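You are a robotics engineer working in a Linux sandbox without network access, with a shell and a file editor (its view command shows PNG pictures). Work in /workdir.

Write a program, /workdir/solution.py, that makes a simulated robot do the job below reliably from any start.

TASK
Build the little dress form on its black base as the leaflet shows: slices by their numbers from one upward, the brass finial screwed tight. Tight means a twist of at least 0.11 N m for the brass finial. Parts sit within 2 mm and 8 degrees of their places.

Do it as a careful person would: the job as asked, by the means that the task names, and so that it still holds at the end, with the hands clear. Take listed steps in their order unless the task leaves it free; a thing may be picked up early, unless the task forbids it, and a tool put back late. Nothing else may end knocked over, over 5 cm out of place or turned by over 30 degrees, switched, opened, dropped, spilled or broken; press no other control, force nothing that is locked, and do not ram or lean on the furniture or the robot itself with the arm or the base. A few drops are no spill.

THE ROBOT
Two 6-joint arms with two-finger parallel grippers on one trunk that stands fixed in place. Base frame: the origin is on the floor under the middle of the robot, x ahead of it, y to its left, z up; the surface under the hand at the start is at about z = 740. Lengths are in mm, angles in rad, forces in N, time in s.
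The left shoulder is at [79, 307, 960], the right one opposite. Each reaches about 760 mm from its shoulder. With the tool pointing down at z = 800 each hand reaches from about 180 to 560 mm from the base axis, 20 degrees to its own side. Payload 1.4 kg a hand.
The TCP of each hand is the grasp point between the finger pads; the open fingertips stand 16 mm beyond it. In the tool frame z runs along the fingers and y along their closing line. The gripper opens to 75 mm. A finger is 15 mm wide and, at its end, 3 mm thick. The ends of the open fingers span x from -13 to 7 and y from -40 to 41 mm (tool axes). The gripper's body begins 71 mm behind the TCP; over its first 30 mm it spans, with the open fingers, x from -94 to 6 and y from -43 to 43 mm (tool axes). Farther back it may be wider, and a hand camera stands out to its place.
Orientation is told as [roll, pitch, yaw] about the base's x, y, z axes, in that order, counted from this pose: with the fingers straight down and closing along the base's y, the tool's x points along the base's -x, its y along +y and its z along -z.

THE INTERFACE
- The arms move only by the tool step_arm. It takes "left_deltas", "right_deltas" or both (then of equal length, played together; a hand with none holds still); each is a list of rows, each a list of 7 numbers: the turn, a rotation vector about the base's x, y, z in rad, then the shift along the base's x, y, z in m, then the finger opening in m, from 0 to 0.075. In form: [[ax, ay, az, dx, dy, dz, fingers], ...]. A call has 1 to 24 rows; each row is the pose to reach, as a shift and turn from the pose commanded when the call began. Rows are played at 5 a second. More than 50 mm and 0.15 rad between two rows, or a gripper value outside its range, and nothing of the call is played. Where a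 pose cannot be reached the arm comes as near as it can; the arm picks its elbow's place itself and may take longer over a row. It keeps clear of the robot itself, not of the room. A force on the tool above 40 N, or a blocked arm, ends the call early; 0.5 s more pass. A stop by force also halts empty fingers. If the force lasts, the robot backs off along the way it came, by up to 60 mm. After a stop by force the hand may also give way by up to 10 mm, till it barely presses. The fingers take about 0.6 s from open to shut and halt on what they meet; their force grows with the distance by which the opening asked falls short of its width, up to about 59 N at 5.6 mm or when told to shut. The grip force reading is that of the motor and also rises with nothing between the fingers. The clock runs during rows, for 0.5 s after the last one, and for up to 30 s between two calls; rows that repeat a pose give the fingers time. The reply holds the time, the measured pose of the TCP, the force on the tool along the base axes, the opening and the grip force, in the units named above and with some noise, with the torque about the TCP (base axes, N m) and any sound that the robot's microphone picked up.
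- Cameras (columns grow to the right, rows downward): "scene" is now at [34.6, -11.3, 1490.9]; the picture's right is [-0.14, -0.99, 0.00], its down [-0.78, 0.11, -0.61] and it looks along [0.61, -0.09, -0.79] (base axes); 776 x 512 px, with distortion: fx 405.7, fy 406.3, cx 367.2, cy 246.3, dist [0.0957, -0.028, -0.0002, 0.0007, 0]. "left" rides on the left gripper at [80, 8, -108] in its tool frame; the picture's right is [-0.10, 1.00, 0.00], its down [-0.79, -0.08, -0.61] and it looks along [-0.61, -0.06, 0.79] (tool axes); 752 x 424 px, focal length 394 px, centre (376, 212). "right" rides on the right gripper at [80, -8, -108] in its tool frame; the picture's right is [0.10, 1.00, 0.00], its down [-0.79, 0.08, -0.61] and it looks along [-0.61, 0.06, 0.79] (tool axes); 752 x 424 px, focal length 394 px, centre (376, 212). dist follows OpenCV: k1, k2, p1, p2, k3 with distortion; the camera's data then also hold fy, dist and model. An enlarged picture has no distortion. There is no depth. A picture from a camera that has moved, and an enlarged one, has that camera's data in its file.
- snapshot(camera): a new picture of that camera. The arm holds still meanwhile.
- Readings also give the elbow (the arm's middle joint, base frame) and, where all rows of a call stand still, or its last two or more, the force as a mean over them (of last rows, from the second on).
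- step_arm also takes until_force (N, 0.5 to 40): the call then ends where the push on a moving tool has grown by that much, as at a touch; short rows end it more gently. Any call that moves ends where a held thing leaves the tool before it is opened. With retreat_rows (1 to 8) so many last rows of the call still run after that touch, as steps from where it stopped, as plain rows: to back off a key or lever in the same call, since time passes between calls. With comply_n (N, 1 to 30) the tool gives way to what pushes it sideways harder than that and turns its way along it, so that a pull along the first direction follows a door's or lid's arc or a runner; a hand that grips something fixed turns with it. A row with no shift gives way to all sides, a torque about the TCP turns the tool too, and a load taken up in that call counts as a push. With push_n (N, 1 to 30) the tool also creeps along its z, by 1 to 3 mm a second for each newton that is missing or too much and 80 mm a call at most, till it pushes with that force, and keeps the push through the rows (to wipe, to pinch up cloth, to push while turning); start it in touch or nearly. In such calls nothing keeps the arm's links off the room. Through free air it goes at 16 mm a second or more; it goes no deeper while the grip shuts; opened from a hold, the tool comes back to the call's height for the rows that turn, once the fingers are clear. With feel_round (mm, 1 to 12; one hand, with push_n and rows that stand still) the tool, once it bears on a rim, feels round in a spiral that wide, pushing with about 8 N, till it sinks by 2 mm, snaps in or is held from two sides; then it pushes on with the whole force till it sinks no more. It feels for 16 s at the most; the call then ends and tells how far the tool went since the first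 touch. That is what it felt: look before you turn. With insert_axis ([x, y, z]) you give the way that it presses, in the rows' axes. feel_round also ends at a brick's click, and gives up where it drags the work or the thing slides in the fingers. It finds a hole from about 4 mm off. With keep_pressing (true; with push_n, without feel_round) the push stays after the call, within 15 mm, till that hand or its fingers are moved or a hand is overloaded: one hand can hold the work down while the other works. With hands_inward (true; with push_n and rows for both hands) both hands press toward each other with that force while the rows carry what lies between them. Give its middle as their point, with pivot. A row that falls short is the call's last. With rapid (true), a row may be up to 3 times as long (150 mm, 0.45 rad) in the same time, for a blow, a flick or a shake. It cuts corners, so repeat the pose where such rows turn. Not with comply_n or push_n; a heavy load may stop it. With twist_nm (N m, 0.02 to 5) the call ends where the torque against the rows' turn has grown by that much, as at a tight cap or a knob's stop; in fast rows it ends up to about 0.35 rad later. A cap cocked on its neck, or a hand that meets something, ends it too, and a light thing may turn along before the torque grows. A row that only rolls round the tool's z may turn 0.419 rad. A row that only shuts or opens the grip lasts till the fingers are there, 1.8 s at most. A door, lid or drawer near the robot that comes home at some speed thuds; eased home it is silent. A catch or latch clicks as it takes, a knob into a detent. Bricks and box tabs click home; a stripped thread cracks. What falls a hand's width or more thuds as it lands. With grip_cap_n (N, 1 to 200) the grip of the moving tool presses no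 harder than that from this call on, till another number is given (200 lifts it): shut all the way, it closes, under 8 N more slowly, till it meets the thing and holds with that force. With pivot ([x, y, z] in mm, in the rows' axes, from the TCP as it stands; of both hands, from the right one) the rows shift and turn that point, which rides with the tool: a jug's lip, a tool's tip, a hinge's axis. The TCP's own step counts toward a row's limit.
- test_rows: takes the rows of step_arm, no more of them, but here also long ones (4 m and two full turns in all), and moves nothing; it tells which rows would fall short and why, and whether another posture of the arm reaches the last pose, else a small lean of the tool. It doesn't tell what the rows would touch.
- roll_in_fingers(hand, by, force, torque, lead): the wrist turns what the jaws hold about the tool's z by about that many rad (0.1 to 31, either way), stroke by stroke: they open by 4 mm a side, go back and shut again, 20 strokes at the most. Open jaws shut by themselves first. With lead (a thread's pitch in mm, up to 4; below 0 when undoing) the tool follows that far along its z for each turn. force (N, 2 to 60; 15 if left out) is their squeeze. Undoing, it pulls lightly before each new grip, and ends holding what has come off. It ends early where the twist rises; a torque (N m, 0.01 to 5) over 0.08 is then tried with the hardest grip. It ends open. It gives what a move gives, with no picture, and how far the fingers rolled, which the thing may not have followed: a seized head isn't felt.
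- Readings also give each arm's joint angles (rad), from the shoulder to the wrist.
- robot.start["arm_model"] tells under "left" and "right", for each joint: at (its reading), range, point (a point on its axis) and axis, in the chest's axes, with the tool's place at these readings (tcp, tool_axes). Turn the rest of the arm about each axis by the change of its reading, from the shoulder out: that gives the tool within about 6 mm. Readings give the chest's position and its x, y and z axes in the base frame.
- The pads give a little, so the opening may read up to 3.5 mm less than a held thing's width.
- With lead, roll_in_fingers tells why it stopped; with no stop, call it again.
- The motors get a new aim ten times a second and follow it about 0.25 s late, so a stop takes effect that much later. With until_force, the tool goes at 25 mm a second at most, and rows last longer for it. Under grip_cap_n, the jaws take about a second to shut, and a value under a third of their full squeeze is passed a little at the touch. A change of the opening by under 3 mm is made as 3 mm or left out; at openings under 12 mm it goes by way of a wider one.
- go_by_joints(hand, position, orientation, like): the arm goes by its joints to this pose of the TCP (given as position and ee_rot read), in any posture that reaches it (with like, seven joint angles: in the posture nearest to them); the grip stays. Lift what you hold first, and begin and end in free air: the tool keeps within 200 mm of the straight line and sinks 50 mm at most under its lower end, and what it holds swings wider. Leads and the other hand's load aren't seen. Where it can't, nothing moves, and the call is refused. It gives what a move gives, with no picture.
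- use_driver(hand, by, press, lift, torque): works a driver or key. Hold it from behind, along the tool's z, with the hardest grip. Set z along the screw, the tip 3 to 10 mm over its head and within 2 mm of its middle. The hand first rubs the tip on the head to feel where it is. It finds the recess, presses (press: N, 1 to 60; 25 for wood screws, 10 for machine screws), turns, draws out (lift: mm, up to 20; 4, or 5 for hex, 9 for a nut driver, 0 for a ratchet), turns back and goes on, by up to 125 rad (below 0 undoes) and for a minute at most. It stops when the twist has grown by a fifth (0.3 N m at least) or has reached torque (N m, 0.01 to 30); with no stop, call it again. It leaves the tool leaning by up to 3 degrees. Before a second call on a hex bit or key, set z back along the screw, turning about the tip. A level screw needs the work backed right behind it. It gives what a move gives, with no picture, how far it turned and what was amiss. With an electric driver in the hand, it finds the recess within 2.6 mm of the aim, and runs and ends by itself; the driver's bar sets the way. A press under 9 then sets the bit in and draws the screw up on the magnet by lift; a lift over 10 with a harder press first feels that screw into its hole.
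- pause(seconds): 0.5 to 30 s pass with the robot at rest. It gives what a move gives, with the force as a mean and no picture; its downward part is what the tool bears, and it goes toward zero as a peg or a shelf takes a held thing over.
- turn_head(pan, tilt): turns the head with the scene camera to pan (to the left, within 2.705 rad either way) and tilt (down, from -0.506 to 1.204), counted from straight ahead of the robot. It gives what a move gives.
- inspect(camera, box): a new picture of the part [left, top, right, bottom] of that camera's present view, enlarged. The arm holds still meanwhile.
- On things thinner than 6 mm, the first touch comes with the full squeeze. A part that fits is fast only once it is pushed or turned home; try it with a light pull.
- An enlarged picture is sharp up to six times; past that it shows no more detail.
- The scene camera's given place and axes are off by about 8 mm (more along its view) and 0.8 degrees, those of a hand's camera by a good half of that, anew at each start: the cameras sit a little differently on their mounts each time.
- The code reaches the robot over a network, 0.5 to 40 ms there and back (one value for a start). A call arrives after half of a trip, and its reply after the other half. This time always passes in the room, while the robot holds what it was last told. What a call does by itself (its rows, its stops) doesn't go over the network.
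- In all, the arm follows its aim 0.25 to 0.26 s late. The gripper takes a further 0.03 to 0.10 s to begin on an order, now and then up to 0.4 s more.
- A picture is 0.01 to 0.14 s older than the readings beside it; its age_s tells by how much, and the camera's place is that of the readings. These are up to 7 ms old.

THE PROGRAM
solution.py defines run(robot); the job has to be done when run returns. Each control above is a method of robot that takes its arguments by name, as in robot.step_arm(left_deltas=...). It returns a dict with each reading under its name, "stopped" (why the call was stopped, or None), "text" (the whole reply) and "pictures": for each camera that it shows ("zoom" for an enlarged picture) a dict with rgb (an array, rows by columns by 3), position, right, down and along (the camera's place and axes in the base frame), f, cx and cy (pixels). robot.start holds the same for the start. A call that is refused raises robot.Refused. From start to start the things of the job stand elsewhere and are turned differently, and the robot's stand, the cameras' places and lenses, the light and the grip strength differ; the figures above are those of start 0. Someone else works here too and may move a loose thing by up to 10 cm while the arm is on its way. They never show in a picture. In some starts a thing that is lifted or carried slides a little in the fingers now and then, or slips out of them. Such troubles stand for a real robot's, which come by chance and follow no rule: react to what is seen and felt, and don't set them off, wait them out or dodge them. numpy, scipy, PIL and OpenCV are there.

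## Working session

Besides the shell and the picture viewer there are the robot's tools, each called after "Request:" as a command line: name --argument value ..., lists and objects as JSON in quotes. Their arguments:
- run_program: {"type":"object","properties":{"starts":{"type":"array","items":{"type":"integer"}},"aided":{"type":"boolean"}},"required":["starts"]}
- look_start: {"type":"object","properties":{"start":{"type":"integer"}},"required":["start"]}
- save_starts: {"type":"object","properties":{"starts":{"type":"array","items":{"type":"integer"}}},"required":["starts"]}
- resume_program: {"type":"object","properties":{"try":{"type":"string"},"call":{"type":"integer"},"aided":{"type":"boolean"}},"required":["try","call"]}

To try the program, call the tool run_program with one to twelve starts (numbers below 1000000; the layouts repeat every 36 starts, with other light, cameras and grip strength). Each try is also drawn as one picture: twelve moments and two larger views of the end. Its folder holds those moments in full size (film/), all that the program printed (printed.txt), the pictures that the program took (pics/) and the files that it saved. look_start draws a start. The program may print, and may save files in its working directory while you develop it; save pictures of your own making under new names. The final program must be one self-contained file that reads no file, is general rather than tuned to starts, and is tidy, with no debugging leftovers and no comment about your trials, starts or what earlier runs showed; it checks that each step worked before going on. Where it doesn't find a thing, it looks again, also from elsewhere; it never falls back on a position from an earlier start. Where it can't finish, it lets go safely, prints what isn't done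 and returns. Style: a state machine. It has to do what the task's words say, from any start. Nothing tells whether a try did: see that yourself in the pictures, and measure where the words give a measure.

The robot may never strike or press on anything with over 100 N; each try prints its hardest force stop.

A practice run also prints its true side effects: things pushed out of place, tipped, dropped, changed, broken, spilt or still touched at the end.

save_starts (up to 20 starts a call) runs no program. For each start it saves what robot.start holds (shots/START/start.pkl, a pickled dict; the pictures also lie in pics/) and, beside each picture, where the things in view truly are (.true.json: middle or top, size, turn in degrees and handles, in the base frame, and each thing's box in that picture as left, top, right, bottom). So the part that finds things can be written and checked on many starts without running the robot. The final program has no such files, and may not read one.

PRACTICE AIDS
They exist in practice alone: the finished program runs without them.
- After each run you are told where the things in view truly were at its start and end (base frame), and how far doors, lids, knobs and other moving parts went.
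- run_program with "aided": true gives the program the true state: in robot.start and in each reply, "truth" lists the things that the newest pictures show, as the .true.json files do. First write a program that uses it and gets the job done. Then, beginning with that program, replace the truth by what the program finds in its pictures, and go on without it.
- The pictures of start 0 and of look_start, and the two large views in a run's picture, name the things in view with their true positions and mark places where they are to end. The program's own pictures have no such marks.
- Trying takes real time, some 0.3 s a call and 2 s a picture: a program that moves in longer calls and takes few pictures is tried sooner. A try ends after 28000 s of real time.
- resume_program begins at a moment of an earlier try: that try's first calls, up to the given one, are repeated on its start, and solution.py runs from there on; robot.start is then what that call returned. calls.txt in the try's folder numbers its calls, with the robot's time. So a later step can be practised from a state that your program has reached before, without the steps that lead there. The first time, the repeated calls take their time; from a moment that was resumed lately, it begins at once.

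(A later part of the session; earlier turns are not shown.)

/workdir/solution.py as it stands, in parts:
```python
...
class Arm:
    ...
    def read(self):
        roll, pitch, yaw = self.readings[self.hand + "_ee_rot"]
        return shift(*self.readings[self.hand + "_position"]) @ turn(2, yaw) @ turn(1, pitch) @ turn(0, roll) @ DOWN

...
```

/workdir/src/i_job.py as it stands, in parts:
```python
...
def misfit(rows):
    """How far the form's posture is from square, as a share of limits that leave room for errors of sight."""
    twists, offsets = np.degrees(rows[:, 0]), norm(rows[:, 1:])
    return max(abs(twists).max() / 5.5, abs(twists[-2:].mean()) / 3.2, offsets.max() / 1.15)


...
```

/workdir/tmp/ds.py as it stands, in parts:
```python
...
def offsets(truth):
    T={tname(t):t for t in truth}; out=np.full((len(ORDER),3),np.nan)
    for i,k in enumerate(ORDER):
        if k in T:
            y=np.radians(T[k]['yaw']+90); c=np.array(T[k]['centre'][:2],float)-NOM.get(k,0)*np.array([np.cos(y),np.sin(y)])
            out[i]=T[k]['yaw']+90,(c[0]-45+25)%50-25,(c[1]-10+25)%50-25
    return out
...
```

```bash
cd /workdir && python3 - <<'EOF'
def sub(p,a,b):
    s=open(p).read(); assert s.count(a)==1,(p,a,s.count(a)); open(p,'w').write(s.replace(a,b))
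sub('src/i_job.py','''    return max(abs(twists).max() / 5.5, abs(twists[-2:].mean()) / 3.2, offsets.max() / 1.15)
''','''    limits = np.interp(range(len(rows)), [0, 4], [1.4, 1.15])  # the nearer a part is to the base, the surer its offset
    return max(abs(twists).max() / 5.5, abs(twists[-2:].mean()) / 3.2, (offsets / limits).max())
''')
EOF
python3 build.py final && cp solution.py tmp/final_v5.py && awk 'length>120' solution.py | wc -l && python3 tmp/replay.py 049_start22 | tail -3
```

```text
0
1075 mis 1.49 l [-0.9 -0.2] w [-1.   1.4] s9 [-0.   0.7] t [0.3 0.5]
1096 mis 0.98 l [-0.7 -1.2] w [-0.3 -0.4] s9 [-0.3 -0.7] t [-0.2 -0.8]
1103 mis 0.99 l [-0.7 -1.2] w [-0.3 -0.4] s9 [-0.3 -0.7] t [-0.3 -0.7]
```

Request:
run_program --starts '[27,28,29,30]'

```text
start 27: the program ran to its end; ended at 1482 s after 998 calls; force stops 0; side effects: none; picture: runs/052_start27/film.png
truly, at the start (base frame, mm): bun foot middle [321.0, -73.0, 754.0], turned -166.0 degrees; turned stem middle [574.0, -161.0, 762.0], turned 154.0 degrees; hem plate middle [549.0, 92.0, 751.0], turned 33.0 degrees; form slice middle [427.0, -305.0, 753.0], turned -128.0 degrees; form slice middle [303.0, 185.0, 753.0], turned -28.0 degrees; form slice middle [326.0, -329.0, 753.0], turned -97.0 degrees; form slice middle [574.0, 221.0, 753.0], turned -100.0 degrees; form slice middle [417.0, -165.0, 753.0], turned -160.0 degrees; form slice middle [476.0, 229.0, 753.0], turned -79.0 degrees; form slice middle [651.0, -332.0, 753.0], turned -33.0 degrees; form slice middle [310.0, 68.0, 753.0], turned -114.0 degrees; form slice middle [314.0, -198.0, 753.0], turned 51.0 degrees; shoulder piece middle [321.0, 306.0, 753.0], turned 34.0 degrees; form neck middle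 [323.0, -457.0, 757.0], turned 126.0 degrees; neck disc middle [350.0, 423.0, 744.0], turned 114.0 degrees; brass finial middle [470.0, -394.0, 750.0], turned -111.0 degrees
truly, at the end (base frame, mm): bun foot middle [445.0, -40.0, 773.0], turned -90.0 degrees; turned stem middle [445.0, -40.0, 799.0], turned -90.0 degrees; hem plate middle [444.0, -40.0, 822.0], turned -90.0 degrees; form slice middle [446.0, -40.0, 838.0], turned -89.0 degrees; form slice middle [447.0, -40.0, 856.0], turned -89.0 degrees; form slice middle [447.0, -40.0, 874.0], turned -90.0 degrees; form slice middle [446.0, -40.0, 892.0], turned -92.0 degrees; form slice middle [445.0, -40.0, 910.0], turned -91.0 degrees; form slice middle [444.0, -40.0, 928.0], turned -90.0 degrees; form slice middle [442.0, -40.0, 946.0], turned -90.0 degrees; form slice middle [442.0, -40.0, 964.0], turned -88.0 degrees; form slice middle [444.0, -40.0, 982.0], turned -91.0 degrees; shoulder piece middle [448.0, -40.0, 1000.0], turned -90.0 degrees; form neck middle [446.0, -40.0, 1021.0], turned -91.0 degrees; neck disc middle [446.0, -41.0, 1027.0], turned 31.0 degrees; brass finial middle [446.0, -40.0, 1045.0], turned 136.0 degrees
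slice 6: the slice 6 is not where it was last seen
Built, with the finial tight; the parts are within 1.3 mm and 3 degrees of their places.

start 28: the program ran to its end; ended at 1681 s after 1184 calls; force stops 0; side effects: none; picture: runs/052_start28/film.png
truly, at the start (base frame, mm): bun foot middle [422.0, 214.0, 754.0], turned -19.0 degrees; turned stem middle [673.0, 63.0, 762.0], turned 59.0 degrees; hem plate middle [585.0, 381.0, 751.0], turned 118.0 degrees; form slice middle [479.0, -334.0, 753.0], turned -102.0 degrees; form slice middle [406.0, 90.0, 753.0], turned -74.0 degrees; form slice middle [419.0, -206.0, 753.0], turned -155.0 degrees; form slice middle [712.0, 210.0, 753.0], turned 5.0 degrees; form slice middle [568.0, -202.0, 753.0], turned -104.0 degrees; form slice middle [534.0, 219.0, 753.0], turned 13.0 degrees; form slice middle [663.0, -225.0, 753.0], turned -62.0 degrees; form slice middle [526.0, 92.0, 753.0], turned 37.0 degrees; form slice middle [424.0, -99.0, 753.0], turned -79.0 degrees; shoulder piece middle [407.0, 353.0, 753.0], turned 78.0 degrees; form neck middle [399.0, -356.0, 757.0], turned -180.0 degrees; neck disc middle [435.0, 441.0, 744.0], turned 26.0 degrees; brass finial middle [592.0, -381.0, 750.0], turned 101.0 degrees
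truly, at the end (base frame, mm): bun foot middle [545.0, -40.0, 773.0], turned -91.0 degrees; turned stem middle [545.0, -40.0, 799.0], turned -91.0 degrees; hem plate middle [544.0, -41.0, 822.0], turned -90.0 degrees; form slice middle [546.0, -41.0, 838.0], turned -89.0 degrees; form slice middle [547.0, -41.0, 856.0], turned -89.0 degrees; form slice middle [546.0, -40.0, 874.0], turned -90.0 degrees; form slice middle [546.0, -40.0, 892.0], turned -91.0 degrees; form slice middle [544.0, -40.0, 910.0], turned -92.0 degrees; form slice middle [544.0, -40.0, 928.0], turned -92.0 degrees; form slice middle [541.0, -40.0, 946.0], turned -92.0 degrees; form slice middle [541.0, -41.0, 964.0], turned -90.0 degrees; form slice middle [543.0, -40.0, 982.0], turned -93.0 degrees; shoulder piece middle [547.0, -40.0, 1000.0], turned -92.0 degrees; form neck middle [546.0, -40.0, 1021.0], turned -92.0 degrees; neck disc middle [545.0, -40.0, 1027.0], turned 179.0 degrees; brass finial middle [546.0, -40.0, 1045.0], turned 134.0 degrees
Built, with the finial tight; the parts are within 1.2 mm and 3 degrees of their places.

start 29: the program ran to its end; ended at 1940 s after 1296 calls; force stops 0; side effects: none; picture: runs/052_start29/film.png
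truly, at the start (base frame, mm): bun foot middle [428.0, 313.0, 754.0], turned -168.0 degrees; turned stem middle [624.0, -90.0, 762.0], turned 71.0 degrees; hem plate middle [654.0, 240.0, 751.0], turned 110.0 degrees; form slice middle [492.0, -205.0, 753.0], turned -137.0 degrees; form slice middle [412.0, 185.0, 753.0], turned -68.0 degrees; form slice middle [389.0, -165.0, 753.0], turned -96.0 degrees; form slice middle [670.0, 376.0, 753.0], turned -15.0 degrees; form slice middle [494.0, -99.0, 753.0], turned -128.0 degrees; form slice middle [513.0, 325.0, 753.0], turned 82.0 degrees; form slice middle [617.0, -237.0, 753.0], turned -78.0 degrees; form slice middle [518.0, 193.0, 753.0], turned -137.0 degrees; form slice middle [401.0, 38.0, 753.0], turned -97.0 degrees; shoulder piece middle [450.0, 453.0, 753.0], turned -38.0 degrees; form neck middle [760.0, -51.0, 757.0], turned -26.0 degrees; neck disc middle [611.0, 464.0, 744.0], turned -120.0 degrees; brass finial middle [526.0, -307.0, 750.0], turned 127.0 degrees
truly, at the end (base frame, mm): bun foot middle [545.0, 60.0, 773.0], turned -90.0 degrees; turned stem middle [545.0, 60.0, 799.0], turned -91.0 degrees; hem plate middle [545.0, 60.0, 822.0], turned -91.0 degrees; form slice middle [547.0, 60.0, 838.0], turned -91.0 degrees; form slice middle [548.0, 60.0, 856.0], turned -91.0 degrees; form slice middle [548.0, 60.0, 874.0], turned -90.0 degrees; form slice middle [547.0, 60.0, 892.0], turned -91.0 degrees; form slice middle [546.0, 60.0, 910.0], turned -92.0 degrees; form slice middle [545.0, 60.0, 928.0], turned -91.0 degrees; form slice middle [542.0, 60.0, 946.0], turned -90.0 degrees; form slice middle [542.0, 60.0, 964.0], turned -90.0 degrees; form slice middle [544.0, 60.0,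 982.0], turned -92.0 degrees; shoulder piece middle [547.0, 59.0, 1000.0], turned -91.0 degrees; form neck middle [546.0, 60.0, 1021.0], turned -93.0 degrees; neck disc middle [545.0, 59.0, 1027.0], turned 176.0 degrees; brass finial middle [546.0, 60.0, 1045.0], turned 141.0 degrees
stem: stopped in row 10 (left hand): the held thing left the tool; the commanded pose is now the measured one
finial: the form does not stand square
Built, with the finial tight; the parts are within 0.5 mm and 2 degrees of their places.

start 30: the program ran to its end; ended at 721 s after 583 calls; force stops 0; side effects: none; picture: runs/052_start30/film.png
truly, at the start (base frame, mm): bun foot middle [279.0, 193.0, 754.0], turned 91.0 degrees; turned stem middle [274.0, -315.0, 762.0], turned -150.0 degrees; hem plate middle [559.0, -83.0, 751.0], turned -38.0 degrees; form slice middle [361.0, -406.0, 753.0], turned -97.0 degrees; form slice middle [279.0, 47.0, 753.0], turned 129.0 degrees; form slice middle [254.0, -421.0, 753.0], turned -94.0 degrees; form slice middle [543.0, 197.0, 753.0], turned 131.0 degrees; form slice middle [399.0, -275.0, 753.0], turned 33.0 degrees; form slice middle [438.0, 182.0, 753.0], turned 1.0 degrees; form slice middle [546.0, -285.0, 753.0], turned -165.0 degrees; form slice middle [510.0, 49.0, 753.0], turned -14.0 degrees; form slice middle [213.0, -209.0, 753.0], turned 106.0 degrees; shoulder piece middle [265.0, 287.0, 753.0], turned -78.0 degrees; form neck middle [555.0, -499.0, 757.0], turned -28.0 degrees; neck disc middle [467.0, 283.0, 744.0], turned 115.0 degrees; brass finial middle [434.0, -507.0, 750.0], turned 44.0 degrees
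truly, at the end (base frame, mm): bun foot middle [395.0, -140.0, 773.0], turned -90.0 degrees; turned stem middle [396.0, -140.0, 799.0], turned -90.0 degrees; hem plate middle [396.0, -141.0, 822.0], turned -89.0 degrees; form slice middle [397.0, -140.0, 838.0], turned -89.0 degrees; form slice middle [398.0, -140.0, 856.0], turned -90.0 degrees; form slice middle [399.0, -140.0, 874.0], turned -90.0 degrees; form slice middle [398.0, -140.0, 892.0], turned -90.0 degrees; form slice middle [396.0, -140.0, 910.0], turned -91.0 degrees; form slice middle [395.0, -140.0, 928.0], turned -91.0 degrees; form slice middle [392.0, -140.0, 946.0], turned -91.0 degrees; form slice middle [393.0, -140.0, 964.0], turned -91.0 degrees; form slice middle [213.0, -209.0, 753.0], turned 106.0 degrees; shoulder piece middle [265.0, 287.0, 753.0], turned -78.0 degrees; form neck middle [555.0, -499.0, 757.0], turned -28.0 degrees; neck disc middle [467.0, 283.0, 744.0], turned 115.0 degrees; brass finial middle [434.0, -507.0, 750.0], turned 44.0 degrees
slice 9: there is no way to move it
slice 9: there is no way to move it
slice 9: there is no way to move it
slice 9: there is no way to move it
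slice 9: there is no way to move it
slice 9: there is no way to move it
slice 9: there is no way to move it
slice 9: there is no way to move it
slice 9: there is no way to move it
slice 9: there is no way to move it
slice 9: there is no way to move it
Not done, for they are not put on: slice 9, shoulder, neck, disc, finial
```

```bash
cd /workdir && cat src/e_plan.py && cat tmp/dead.py
```

```text
# ---------------------------------------------------------------- grips, obstacles and ways

PITCHES = np.radians([14, 21, 28, 34, 40, 46, 50, 53, 56])
FLATTER = np.radians([60, 63, 66, 69])  # for these the camera has no room over the table in a grip on a low part
BACK_OFF = 80.0  # how far the hand stands back along its fingers before and after a grip
PRESS = 30.0  # how far below a part's top the fingertips are sent to bear on it with a few newtons
TRUNK = np.array([[-300.0, -470.0, 760.0], [165.0, 470.0, 900.0]])
TIPS = np.array([[-6.4, 0, 16], [6, 0, 16]])  # the corners of the fingers' ends
FINGER_BALLS = np.array([[0, 1, 11, 7], [-2, 3, -2, 10], [-16, 3, -8, 9], [-6, 7, -22, 15], [-30, 5, -24, 13],
                         [-8, 13, -48, 19], [-42, 12, -48, 20], [-74, 12, -56, 20]], float)
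HAND_BALLS = np.array([[-16, -24, -84, 27], [-16, 24, -84, 27], [-72, -24, -84, 27], [-72, 24, -84, 27],
                       [-44, 0, -118, 38], [-44, 0, -166, 48], [22, 0, -108, 14], [52, 0, -112, 12]], float)
WRIST_BALLS = np.array([[48, 0, 0, 40], [72, 0, 0, 40]], float)
FOREARM_BALLS = np.array([[245, 0, 60, 52], [185, 0, 60, 45], [125, 0, 60, 45], [65, 0, 55, 50], [0, 0, 0, 58]], float)
GIRTH = {"foot": (7.0, 54.0), "stem": (8.5, 35.0), "hem": (7.0, 58.0), "neck": (9.5, 30.0), "disc": (4.2, 32.0),
         "finial": (9.5, 21.8), "shoulder": (5.0, 38.0)}  # how high a part is taken across its body, and how wide it is


@dataclass
class Grip:
    pose: np.ndarray  # of the TCP in the part's frame
    width: float
    opening: float
    cost: float


@dataclass
class Move:
    cost: float
    arm: Arm
    grip: Grip
    goal: np.ndarray  # where the part is to be let go
    final: bool  # whether that is its seat


NO_MOVE = Move(np.inf, None, None, None, False)


def pinch(point, yaw, pitch, depth):
    """The tool pose whose fingertips cover a point and reach depth below it."""
    T = tool(yaw, pitch)
    ahead = min(depth * (1 / np.tan(pitch) - np.tan(pitch)) / 2, 5.0)
    corner = np.array(point) - [ahead * np.cos(yaw), ahead * np.sin(yaw), depth]
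    return shift(*corner - apply(T, [6, 0, 16])) @ T


def grips(name):
    """Keyed parts are taken by the peg, face to face or slanted face to far corner; round ones by their wall."""
    spare = 11.0 if name == "stem" else 12.0 if name == "shoulder" else 18.0
    if name == "finial":
        holds = [(-0.5, yaw, 21.8, pitch) for yaw in (0, np.pi) for pitch in (-0.42, -0.22, 0.0, 0.22, 0.45, 0.7)]
        holds += [(4.15, yaw, 26.3, pitch) for yaw in (-np.pi / 2, np.pi / 2) for pitch in np.linspace(0.1, 0.8, 6)]
        return [Grip(inv(LYING) @ shift(x, 0, 10.9) @ tool(yaw, pitch) @ shift(z=-10.5), width, width + spare,
                     2 * (pitch + 0.25) ** 2) for x, yaw, width, pitch in holds]
    if name in ("neck", "disc"):
        height, depth, width = (10.0, 6.0, 30.0) if name == "neck" else (5.0, 4.0, 32.0)
        holds = [((0, 0, height), yaw, depth, width, 0.0) for yaw in np.radians(np.arange(0, 360, 15))]
    else:
        height, slant = HEIGHT[name] + 5.0, np.radians(20.5)
        holds = [((0, 0, height), yaw, 3.8, 12.0, 0.6) for yaw in (0, np.pi)]
        holds += [((-1.4 * side, 2.2, height), yaw - side * slant, 3.8, 21.5, 0.0)
                  for side in (-1, 1) for yaw in (-np.pi / 2, np.pi / 2)]
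    return [Grip(pinch(point, yaw, pitch, depth), width, width + spare, cost + 10 * (pitch - 0.66) ** 2)
            for point, yaw, depth, width, cost in holds for pitch in [*PITCHES, *FLATTER[:3 * (name == "stem")]]]


def presses(name, T, bearing):
    """The shut fingers laid over the top of a part at T, rolled so that the camera is off the table."""
    points, found = apply(T, SHAPE[name].points), []
    top = points[points[:, 2] > points[:, 2].max() - 0.3].mean(0)
    for askew, pitch, roll in itertools.product((0, -0.35, 0.35), [*PITCHES[3::2], *FLATTER], (-1.05, 1.05)):
        at = tool(bearing + askew, pitch) @ turn(2, roll)
        at = shift(*top - apply(at, [6, -3 * np.sign(at[2, 1]), 16])) @ at
        found += [Grip(inv(T) @ shift(*ahead * unit(at[:2, 2])) @ at, 0.0, 0.0, pitch + 4 * abs(askew) - ahead / 8)
                  for ahead in (12, 8, 4, 0, -4)]
    return found


def body_grips(name, T):
    """The grips across its body that take a fallen part at T from above; the jaws slope half as much as the part."""
    shape, found = SHAPE[name], []
    height, width = GIRTH.get(name, (7.0, np.ptp(shape.points[:, 1]) - 1))
    rolls, offsets = (np.arange(24) * np.pi / 12, [0]) if name in TURNED else ((0, np.pi), (-14, 0, 14))
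    for roll, x, angle in itertools.product(rolls, offsets, np.radians(np.arange(0, 360, 6))):
        at = T @ shift(x, shape.middle[1], height) @ turn(2, roll) @ turn(1, angle)
        if at[2, 2] < -0.45 and abs(at[2, 1]) < 0.6:
            cost, opening = 0.8 + 3 * abs(at[2, 1]) + abs(x) / 30, min(width + 16, 75)
            at = nudge(at, np.r_[np.cross(UP, at[:3, 1]) * at[2, 1] / 2, 0, 0, 0]) @ shift(z=-11)
            if apply(at, TIPS)[:, 2].min() - abs(at[2, 1]) * (opening / 2 + 3) > TABLE + 1.5:
                found.append(Grip(inv(T) @ at, width, opening, cost))
    return found


def held_take(arm):
    """The grip that an arm has already, as a take: (arm, grips, their costs)."""
    return arm, [Grip(inv(arm.load[1]), arm.width, arm.width + 14, 0.0)], np.zeros(1)


def part_balls(name, T):
    """Balls of (x, y, z, radius) that cover a part."""
    shape = SHAPE[name]
    half = np.ptp(shape.points, axis=0) / 2
    radius = max(half[1], half[2]) + 2
    reach = max(half[0] - half[1], 0)
    return np.array([[*apply(T, shape.middle + [x, 0, 0]), radius] for x in ({-reach, 0, reach})])


def hand_balls(hand, opening, tips):
    """Balls that cover the fingers, with or without their tips, the gripper and its camera."""
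    jaws = [(FINGER_BALLS[0 if tips else 3:] + [0, opening / 2, 0, 0]) * [1, side, 1, 1] for side in (1, -1)]
    return np.concatenate(jaws + [HAND_BALLS, [[84, -8 * SIDE[hand], -113, 20]]])


def arm_balls(arm, Q, opening, load=None, tips=True):
    """Balls that cover the forearm, the hand and its load: their centres for each row of joint angles, and radii."""
    frames = arm.frames(np.atleast_2d(Q))
    groups = [(hand_balls(arm.hand, opening, tips), frames[6]), (WRIST_BALLS, frames[4]), (FOREARM_BALLS, frames[2])]
    groups += [(part_balls(*load), frames[6])] if load else []
    centres = [balls[:, :3] @ frame[:, :3, :3].swapaxes(1, 2) + frame[:, None, :3, 3] for balls, frame in groups]
    return np.concatenate(centres, 1), np.concatenate([balls[:, 3] for balls, _ in groups])


def twin_balls(arm):
    return arm_balls(arm.twin, arm.twin.q, arm.twin.opening, arm.twin.load)


def strain(arm, poses):
    """A rough cost of tool poses that bring an arm near the ends of its joints' ranges."""
    return 4 * np.maximum(0.5 - slack(joints(arm.hand, poses)), 0)


def in_camera(arm, Q, point):
    """A point in the frame of the hand's camera, for each row of joint angles."""
    cameras = arm.model(Q) @ arm.mount
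    return ((point - cameras[:, :3, 3])[:, None] @ cameras[:, :3, :3])[:, 0]


def part_posts(name, T):
    """Upright cylinders of (x, y, radius, top) that cover a part."""
    shape = SHAPE[name]
    top = apply(T, shape.points)[:, 2].max()
    if lean(T) > 0.1:
        return [[*apply(T, shape.middle)[:2], shape.radius, top]]
    half = np.ptp(shape.points, axis=0) / 2
    reach = max(half[0] - half[1], 0)
    posts = [[*apply(T, shape.middle + [x, 0, 0])[:2], half[1] + 1, T[2, 3] + HEIGHT[name]] for x in {-reach, 0, reach}]
    return posts + [[T[0, 3], T[1, 3], 4.0 if name == "neck" else 13.0, top]]


def connect(start, goal, pool, clear):
    """The corners of a way with clear legs, if any: a tree grows from each end through the pool till the two meet."""
    if clear(start, goal):
        return [start, goal]
    trees = [[start]], [[goal]]
    for q in pool:
        ways = []
        for tree in trees:
            for way in tree[:1] + sorted(tree[1:], key=lambda way: norm(way[-1] - q))[:3]:
                if clear(way[-1], q):
                    ways.append(way + [q])
                    tree.append(ways[-1])
                    break
        if len(ways) == 2:
            corners, rest = [start], ways[0][1:] + ways[1][-2::-1]
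            while rest:
                farthest = next((k for k in range(len(rest) - 1, 0, -1) if clear(corners[-1], rest[k])), 0)
                corners, rest = corners + [rest[farthest]], rest[farthest + 1:]
            return corners
    return None


class Room:
    """What stands where, and the room that this leaves to the arms."""

    def __init__(self):
        self.base = None
        self.loose = {}  # poses of the parts that lie on the table
        self.built = 0  # how many parts of ORDER stand, the base among them
        self.fixtures = np.zeros((0, 4))
        self.spots = np.zeros((0, 2))  # places on the table top that are far enough from its edges
        self.failed = []  # the grips that came to nothing, as (part, hand, grip)

    def seat(self, name):
        return self.base @ shift(z=SEAT[name])

    def things(self, without=()):
        stacked = [(name, self.seat(name)) for name in ORDER[:self.built]]
        return [(name, T) for name, T in stacked + list(self.loose.items()) if name not in without]

    def covers(self, without=()):
        return [(SHAPE[name], T) for name, T in self.things(without)]

    def posts(self, without=()):
        return np.concatenate([self.fixtures] + [part_posts(name, T) for name, T in self.things(without)])

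    @staticmethod
    def clearance(arm, Q, posts, opening, load=None, tips=True, other=None):
        """The least distance from the arm and its load to anything, for each row of joint angles."""
        centres, radii = arm_balls(arm, Q, opening, load, tips)
        aside = np.hypot(centres[..., :1] - posts[:, 0], centres[..., 1:2] - posts[:, 1]) - posts[:, 2]
        above = centres[..., 2:] - posts[:, 3]
        things = np.hypot(np.maximum(aside, 0), np.maximum(above, 0)).min(-1)
        own = apply(inv(arm.stand(arm.errors)), centres)
        trunk = norm(np.maximum(np.maximum(TRUNK[0] - own, own - TRUNK[1]), 0))
        column = np.hypot(norm(own[..., :2] - shoulder(arm.hand)[:2]), np.maximum(own[..., 2] - 980, 0)) - 90
        nearest = np.minimum(np.minimum(things, centres[..., 2] - TABLE), np.minimum(trunk, column))
        if other is not None:
            nearest = np.minimum(nearest, (norm(centres[:, :, None] - other[0].reshape(-1, 3))
                                           - np.tile(other[1], len(other[0])) - 25).min(-1))
        return np.nan_to_num((nearest - radii).min(-1), nan=-99.0)

    def route(self, arm, goal):
        """Joint waypoints from where the arm is to the goal, well clear of everything if that can be done."""
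        posts, start, balls = self.posts(), arm.q, twin_balls(arm)

        def room(Q):
            return self.clearance(arm, Q, posts, arm.opening, arm.load, other=balls)

        def leg(a, b):
            return np.linspace(a, b, int((abs(b - a) * [1.5, 1.5, 1.2, 1, 1, 1]).max() / 0.05) + 2)

        def clear(a, b):
            Q = leg(a, b)
            least = np.minimum(ends + 60 * np.minimum(norm(Q - start), norm(Q - goal)), wanted)
            return (room(Q[::6]) > least[::6]).all() and (room(Q) > least).all()

        ends = min(room([start, goal]).min() - 2, 20)
        random = np.random.default_rng(0)
        pools = [start + (goal - start) * random.uniform(-0.1, 1.1, (700, 1)) + random.normal(0, spread, (700, 6))
                 for spread in (0.15, 0.3, 0.5, 0.8)]
        pool = np.concatenate(pools)
        pool = pool[slack(pool) > 0.08]
        pool = pool[(arm.model(pool)[:, 2, 2] < 0.1) & (room(pool) > 30)]
        pool = pool[np.argsort(norm(pool - start) + norm(pool - goal))]
        for wanted in (28, 14):
            corners = connect(start, goal, pool, clear)
            if corners:
                return np.concatenate([leg(a, b)[::-2][::-1] for a, b in zip(corners, corners[1:])])
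        raise Trouble(f"no free way for the {arm.hand} arm")

    def grip_costs(self, arm, T, options, posts, back=BACK_OFF, rise=35.0):
        """For each grip, how awkward it is to take or leave a part at T; infinite where it cannot be done."""
        at = T @ np.array([grip.pose for grip in options])
        Q = arm.solve(np.stack([at, at @ shift(z=-back / 2), at @ shift(z=-back), shift(z=rise) @ at], 1))
        spare = np.minimum(slack(Q).min(1), slack(Q[:, 0]) - 0.02)
        costs = np.full(len(options), np.inf)
        for i in np.nonzero(spare > 0.06)[0]:
            room = self.clearance(arm, Q[i], posts, options[i].opening, tips=False).min()
            if room > 0:
                costs[i] = options[i].cost + 4 * max(0.3 - spare[i], 0) + max(22 - room, 0) / 12 + max(6 - room, 0)
        return costs

    def seat_costs(self, arm, name, options):
        """For each grip, how awkward it is to seat the part, and the seat turned as suits that grip best."""
        posts, seat = self.posts([name]), self.seat(name)
        seats = seat @ turn(2, np.radians(np.arange(0, 360, 15) if name in ROUND else [0]))
        costs = np.array([self.grip_costs(arm, T, options, posts, 40, 42) for T in seats])
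        if name == "finial":  # its first turn is made in the same grip
            costs = np.max([np.roll(costs, k, 0) for k in range(5)], 0)
        return costs.min(0), seats[costs.argmin(0)]

    def watch_post(self, watcher, arm, T):
        """Joint angles at which the idle arm sees a seat across the line of sight of the tool that works at T."""
        grid = np.meshgrid([240, 300, 360, 420], [120, 200, 280, 360, 440], [-0.5, -0.25, 0, 0.25, 0.5])
        x, y, askew = (axis.ravel() for axis in grid)
        spots = np.c_[x, -SIDE[watcher.hand] * y, np.full(len(x), max(T[2, 3] + 10, 890))]
        ray = T[:3, 3] - [0, 0, 25] - spots
        Q = watcher.solve(shift(*spots.T) @ tool(np.arctan2(ray[:, 1], ray[:, 0]) + askew,
                                                1.1 + np.arctan2(ray[:, 2], norm(ray[:, :2]))))
        Q = np.concatenate([Q, [watcher.q]])
        ray = T[:3, 3] - [0, 0, 25] - (watcher.model(Q) @ watcher.mount)[:, :3, 3]
        local = unit(in_camera(watcher, Q, T[:3, 3] - [0, 0, 25]))
        framed = (abs(local[:, 0]) < 0.56) & (local[:, 1] < -0.05) & (local[:, 1] > -0.33) & (local[:, 2] > 0)
        balls = arm_balls(arm, arm.solve(np.array([T, T @ shift(z=-40), shift(z=40) @ T])), 40)
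        room = self.clearance(watcher, Q, self.posts(), watcher.opening, other=balls)
        across = abs(np.sin(np.arctan2(ray[:, 1], ray[:, 0]) - heading(T @ DOWN)))
        costs = (4 * (1 - across) + abs(norm(ray) - 400) / 200 + np.maximum(70 - room, 0) / 30 + abs(local[:, 0])
                 + 3 * abs(ray[:, 2]) / norm(ray) + 0.8 * (norm(Q - watcher.q) > 0))
        costs = np.where(framed & (slack(Q) > 0.1) & (room > 15), costs, np.inf)
        if not np.isfinite(costs).any():
            raise Trouble("no place from which to watch the seat")
        return Q[costs.argmin()]

    def lookout(self, arm, point, side):
        """Joint angles at which the hand's camera looks down at a point, from about this bearing off the shoulder."""
        away, bearing, height, askew = (axis.ravel() for axis in np.meshgrid(
            [120, 200, 280, 360, 440], np.arange(-1.2, 1.3, 0.15), [930, 980, 1040, 1100], [-0.3, 0, 0.3]))
        towards = point - shoulder(arm.hand)
        yaw = np.arctan2(towards[1], towards[0]) + bearing
        pitch = np.maximum(np.arctan2(away + 60, height + 110 - point[2]) - 0.45, 0)
        spots = shift(point[0] - away * np.cos(yaw), point[1] - away * np.sin(yaw), height)
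        Q = arm.solve(spots @ tool(yaw + askew, pitch))
        local = in_camera(arm, Q, point)
        room = self.clearance(arm, Q, self.posts(), arm.opening, other=twin_balls(arm))
        slope = local[:, :2] / local[:, 2:]
        costs = abs(bearing - side) + norm(local) / 200 + 2 * norm(slope - [0, -0.2])
        return Q[np.where((slack(Q) > 0.2) & (room > 70), costs, np.inf).argmin()]

    def showing(self, arm):
        """Joint angles that turn the underside of the held part towards the other hand's camera."""
        camera = arm.twin.pose @ arm.twin.mount
        low, high = [-0.5, -0.5, 0.8, -1.3, 0.4, -1.8], [1.3, 1.0, 2.4, 1.3, 2.7, 1.8]
        Q = np.random.default_rng(0).uniform(low, high, (60000, 6))
        part = inv(camera) @ chain(arm.hand, Q)[-1] @ arm.load[1]
        ray = unit(part[:, :3, 3])
        costs = (6 * (1 - (ray * part[:, :3, 2]).sum(1)) + abs(norm(part[:, :3, 3]) - 300) / 200 + norm(Q - arm.q) / 2)
        index = np.nonzero((abs(ray[:, 0]) < 0.55) & (ray[:, 1] < -0.05) & (ray[:, 1] > -0.35) & (ray[:, 2] > 0))[0]
        index = index[np.argsort(costs[index])[:200]]
        room = self.clearance(arm, Q[index], self.posts(), arm.opening, arm.load, other=twin_balls(arm))
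        return Q[index[(room > 45).argmax()]]

    def places(self, name, T, origin):
        """Free places for a part that lies as at T, turned all round, and how cramped or far from origin each is."""
        posts, yaws = self.posts([name]), np.radians(np.arange(0, 360, 15))
        room = (norm(self.spots[:, None] - posts[:, :2]) - posts[:, 2]).min(1) - SHAPE[name].radius
        spots, room = self.spots[room > 10], room[room > 10]
        costs = np.maximum(50 - room, 0) / 40 + norm(spots - origin[:2]) / 600
        return (shift(spots[:, :1], spots[:, 1:]) @ turn(2, yaws) @ T).reshape(-1, 4, 4), np.repeat(costs, len(yaws))

    def takes(self, name, arms, options):
        """For each arm: the arm, the grips and what it costs to take the part from where it lies in each of them."""
        def failures(arm, grip):
            return sum(failed[:2] == (name, arm.hand) and norm(gap(failed[2].pose, grip.pose)[:3]) < 0.13
                       for failed in self.failed)

        return [(arm, options, self.grip_costs(arm, self.loose[name], options, self.posts([name]))
                 + [0.4 * failures(arm, grip) for grip in options]) for arm in arms]

    def direct_move(self, name, takes):
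        """The best of the takes that carries the part straight to its seat."""
        moves = []
        for arm, options, taking in takes:
            seating, seats = self.seat_costs(arm, name, options)
            i = (taking + seating).argmin()
            moves.append(Move(taking[i] + seating[i], arm, options[i], seats[i], True))
        return min(moves, key=lambda move: move.cost)

    def staging_move(self, name, takes, arms, origin):
        """The best of the takes that puts the part down where a second grip can carry it to its seat."""
        posts, (places, extra) = self.posts([name]), self.places(name, resting(name), origin)

        def shortlist(choices):
            picked = {}
            ranked = sorted((cost, a, i) for a, choice in enumerate(choices) for i, cost in enumerate(choice[2]))
            for cost, a, i in ranked:
                if np.isfinite(cost) and len(picked) < 8:
                    picked.setdefault((a, i // 3), (cost, choices[a][0], choices[a][1][i]))
            return list(picked.values())

        def guess(choices):
            return np.min([cost + strain(arm, places @ grip.pose) for cost, arm, grip in choices], 0)

        firsts = shortlist(takes)
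        seconds = shortlist([(arm, grips(name), self.seat_costs(arm, name, grips(name))[0]) for arm in arms])
        best = NO_MOVE
        if not (firsts and seconds and len(places)):
            return best
        guesses = extra + guess(firsts) + guess(seconds)
        for tried, k in enumerate(np.argsort(guesses)[:600]):
            if best.arm and (tried > 60 or guesses[k] > best.cost):
                break
            first = [cost + self.grip_costs(arm, places[k], [grip], posts)[0] for cost, arm, grip in firsts]
            second = min(cost + self.grip_costs(arm, places[k], [grip], posts)[0] for cost, arm, grip in seconds)
            if min(first) + second + extra[k] < best.cost:
                best = Move(min(first) + second + extra[k], *firsts[np.argmin(first)][1:], places[k], False)
        return best

    def righting_move(self, name, takes, origin):
        """The best of the takes that lets a fallen part go as near to its resting pose as the hand can turn it."""
        posts, choices, best = self.posts([name]), [], NO_MOVE
        for arm, options, costs in takes:
            for i in np.nonzero(np.isfinite(costs))[0]:
                balls = hand_balls(arm.hand, options[i].opening, False)
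                for pitch in np.radians(np.arange(-72, 73, 3)):
                    T = grounded(name, tool(0, pitch) @ inv(options[i].pose))
                    at, askew = T @ options[i].pose, abs(lean(T) - lean(resting(name)))
                    room = min((apply(at, balls[:, :3])[:, 2] - balls[:, 3]).min(), apply(at, TIPS)[:, 2].min() + 3)
                    if room > TABLE + 3:
                        choices.append((costs[i] + 4 * askew ** 2 + askew, arm, options[i], T))
        for cost, arm, grip, T in sorted(choices, key=lambda choice: choice[0])[:60]:
            places, extra = self.places(name, T, origin)
            for k in np.argsort(extra + strain(arm, places @ grip.pose))[:12]:
                total = cost + extra[k] + self.grip_costs(arm, places[k], [grip], posts)[0]
                if total < best.cost:
                    best = Move(total, arm, grip, places[k], False)
        return best

    def dragging_move(self, name, arms):
        """The best way to draw a part over the table towards an arm, to a place where it is easier to take."""
        T, posts, moves = self.loose[name], self.posts([name]), [NO_MOVE]
        balls = part_balls(name, T)
        for arm in arms:
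            outward = (T[:3, 3] - shoulder(arm.hand))[:2]
            yaw = np.arctan2(outward[1], outward[0])
            options = presses(name, T, yaw)
            reaching = self.grip_costs(arm, shift(z=-5) @ T, options, posts)
            grip = options[reaching.argmin()]
            for askew, length in itertools.product(np.linspace(-1, 1, 9), (45, 70, 95)):
                way = -length * np.array([np.cos(yaw + askew), np.sin(yaw + askew)])
                passed = balls[:, :2] + np.linspace(way / 5, way, 5)[:, None]
                room = (norm(passed[..., None, :] - posts[:, :2]) - posts[:, 2]).min((1, 2)) - balls[0, 3]
                if room.min() > 3 and norm(self.spots - T[:2, 3] - way).min() < 40:
                    leaving = self.grip_costs(arm, shift(*way, -5) @ T, [grip], posts)[0]
                    cost = max(norm(outward + way) - 600, 0) / 25 + max(40 - room[-1], 0) / 20 + askew ** 2
                    moves.append(Move(reaching.min() + leaving + cost, arm, grip, shift(*way) @ T, False))
        return min(moves, key=lambda move: move.cost)

    def plan(self, name, arms, holder=None, stage=False):
        """How to move a part that lies about, or that the holder has in its hand; with stage, only to the table."""
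        T = holder.held if holder else self.loose[name]
        fallen, move = not holder and not rests(name, T), NO_MOVE
        options = grips(name) + (body_grips(name, T) if fallen else [])
        takes = [held_take(holder)] if holder else self.takes(name, arms, options)
        if not (fallen or stage):
            move = self.direct_move(name, takes)
        if not fallen and move.cost > (5 if holder else 3):
            staging = self.staging_move(name, takes, arms, T[:3, 3])
            move = staging if staging.cost + 1 < move.cost else move
        if not np.isfinite(move.cost):
            move = self.righting_move(name, takes, T[:3, 3])
        if not (holder or np.isfinite(move.cost)):
            move = self.dragging_move(name, arms)
        if not np.isfinite(move.cost):
            raise Trouble("there is no way to move it")
        return move


exec(open('/workdir/tmp/ldst.py').read())
import time
from multiprocessing import Pool
RUNS=['044_start1','044_start2','044_start3','044_start7','047_start12','040_start5','040_start8','040_start9','039_start4','039_start10']
def one(seed):
    rng=np.random.default_rng(seed); run=RUNS[seed%len(RUNS)]
    try: job=ldst([f for f in states(run) if 'choose' in f][0])
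    except Exception as e: return None
    room=job.room; k=rng.integers(1,len(ORDER)); name=ORDER[k]; room.built=k
    room.loose={n:T for n,T in room.loose.items() if ORDER.index(n)>=k}
    posts=room.posts([name]); front=room.spots[:,0].min()-25
    for _ in range(1000):
        p=np.array([rng.uniform(front,820),rng.uniform(-560,600)])
        d=min(np.hypot(p[0]-60,abs(p[1])-300),999)
        if d<748 and norm(room.spots-p).min()<45 and (norm(posts[:,:2]-p)-posts[:,2]).min()>SHAPE[name].radius+12: break
    room.loose[name]=shift(*p)@turn(2,rng.uniform(0,6.28))@resting(name)
    t=time.time()
    try: m=room.plan(name,job.arms); kind='drag' if not m.grip.opening else 'direct' if m.final else 'stage'; c=m.cost
    except Trouble: kind,c='NONE',0
    return run,name,p.round(),round(d),kind,round(c,1),round(time.time()-t,1),seed
with Pool(4) as P: R=[r for r in P.map(one,range(int(sys.argv[1]),int(sys.argv[2]))) if r]
import collections
print(collections.Counter(r[4] for r in R),max(r[6] for r in R))
for r in R:
    if r[4]=='NONE' or (r[4]=='drag' and r[3]<660) or r[5]>12: print(*r)
```

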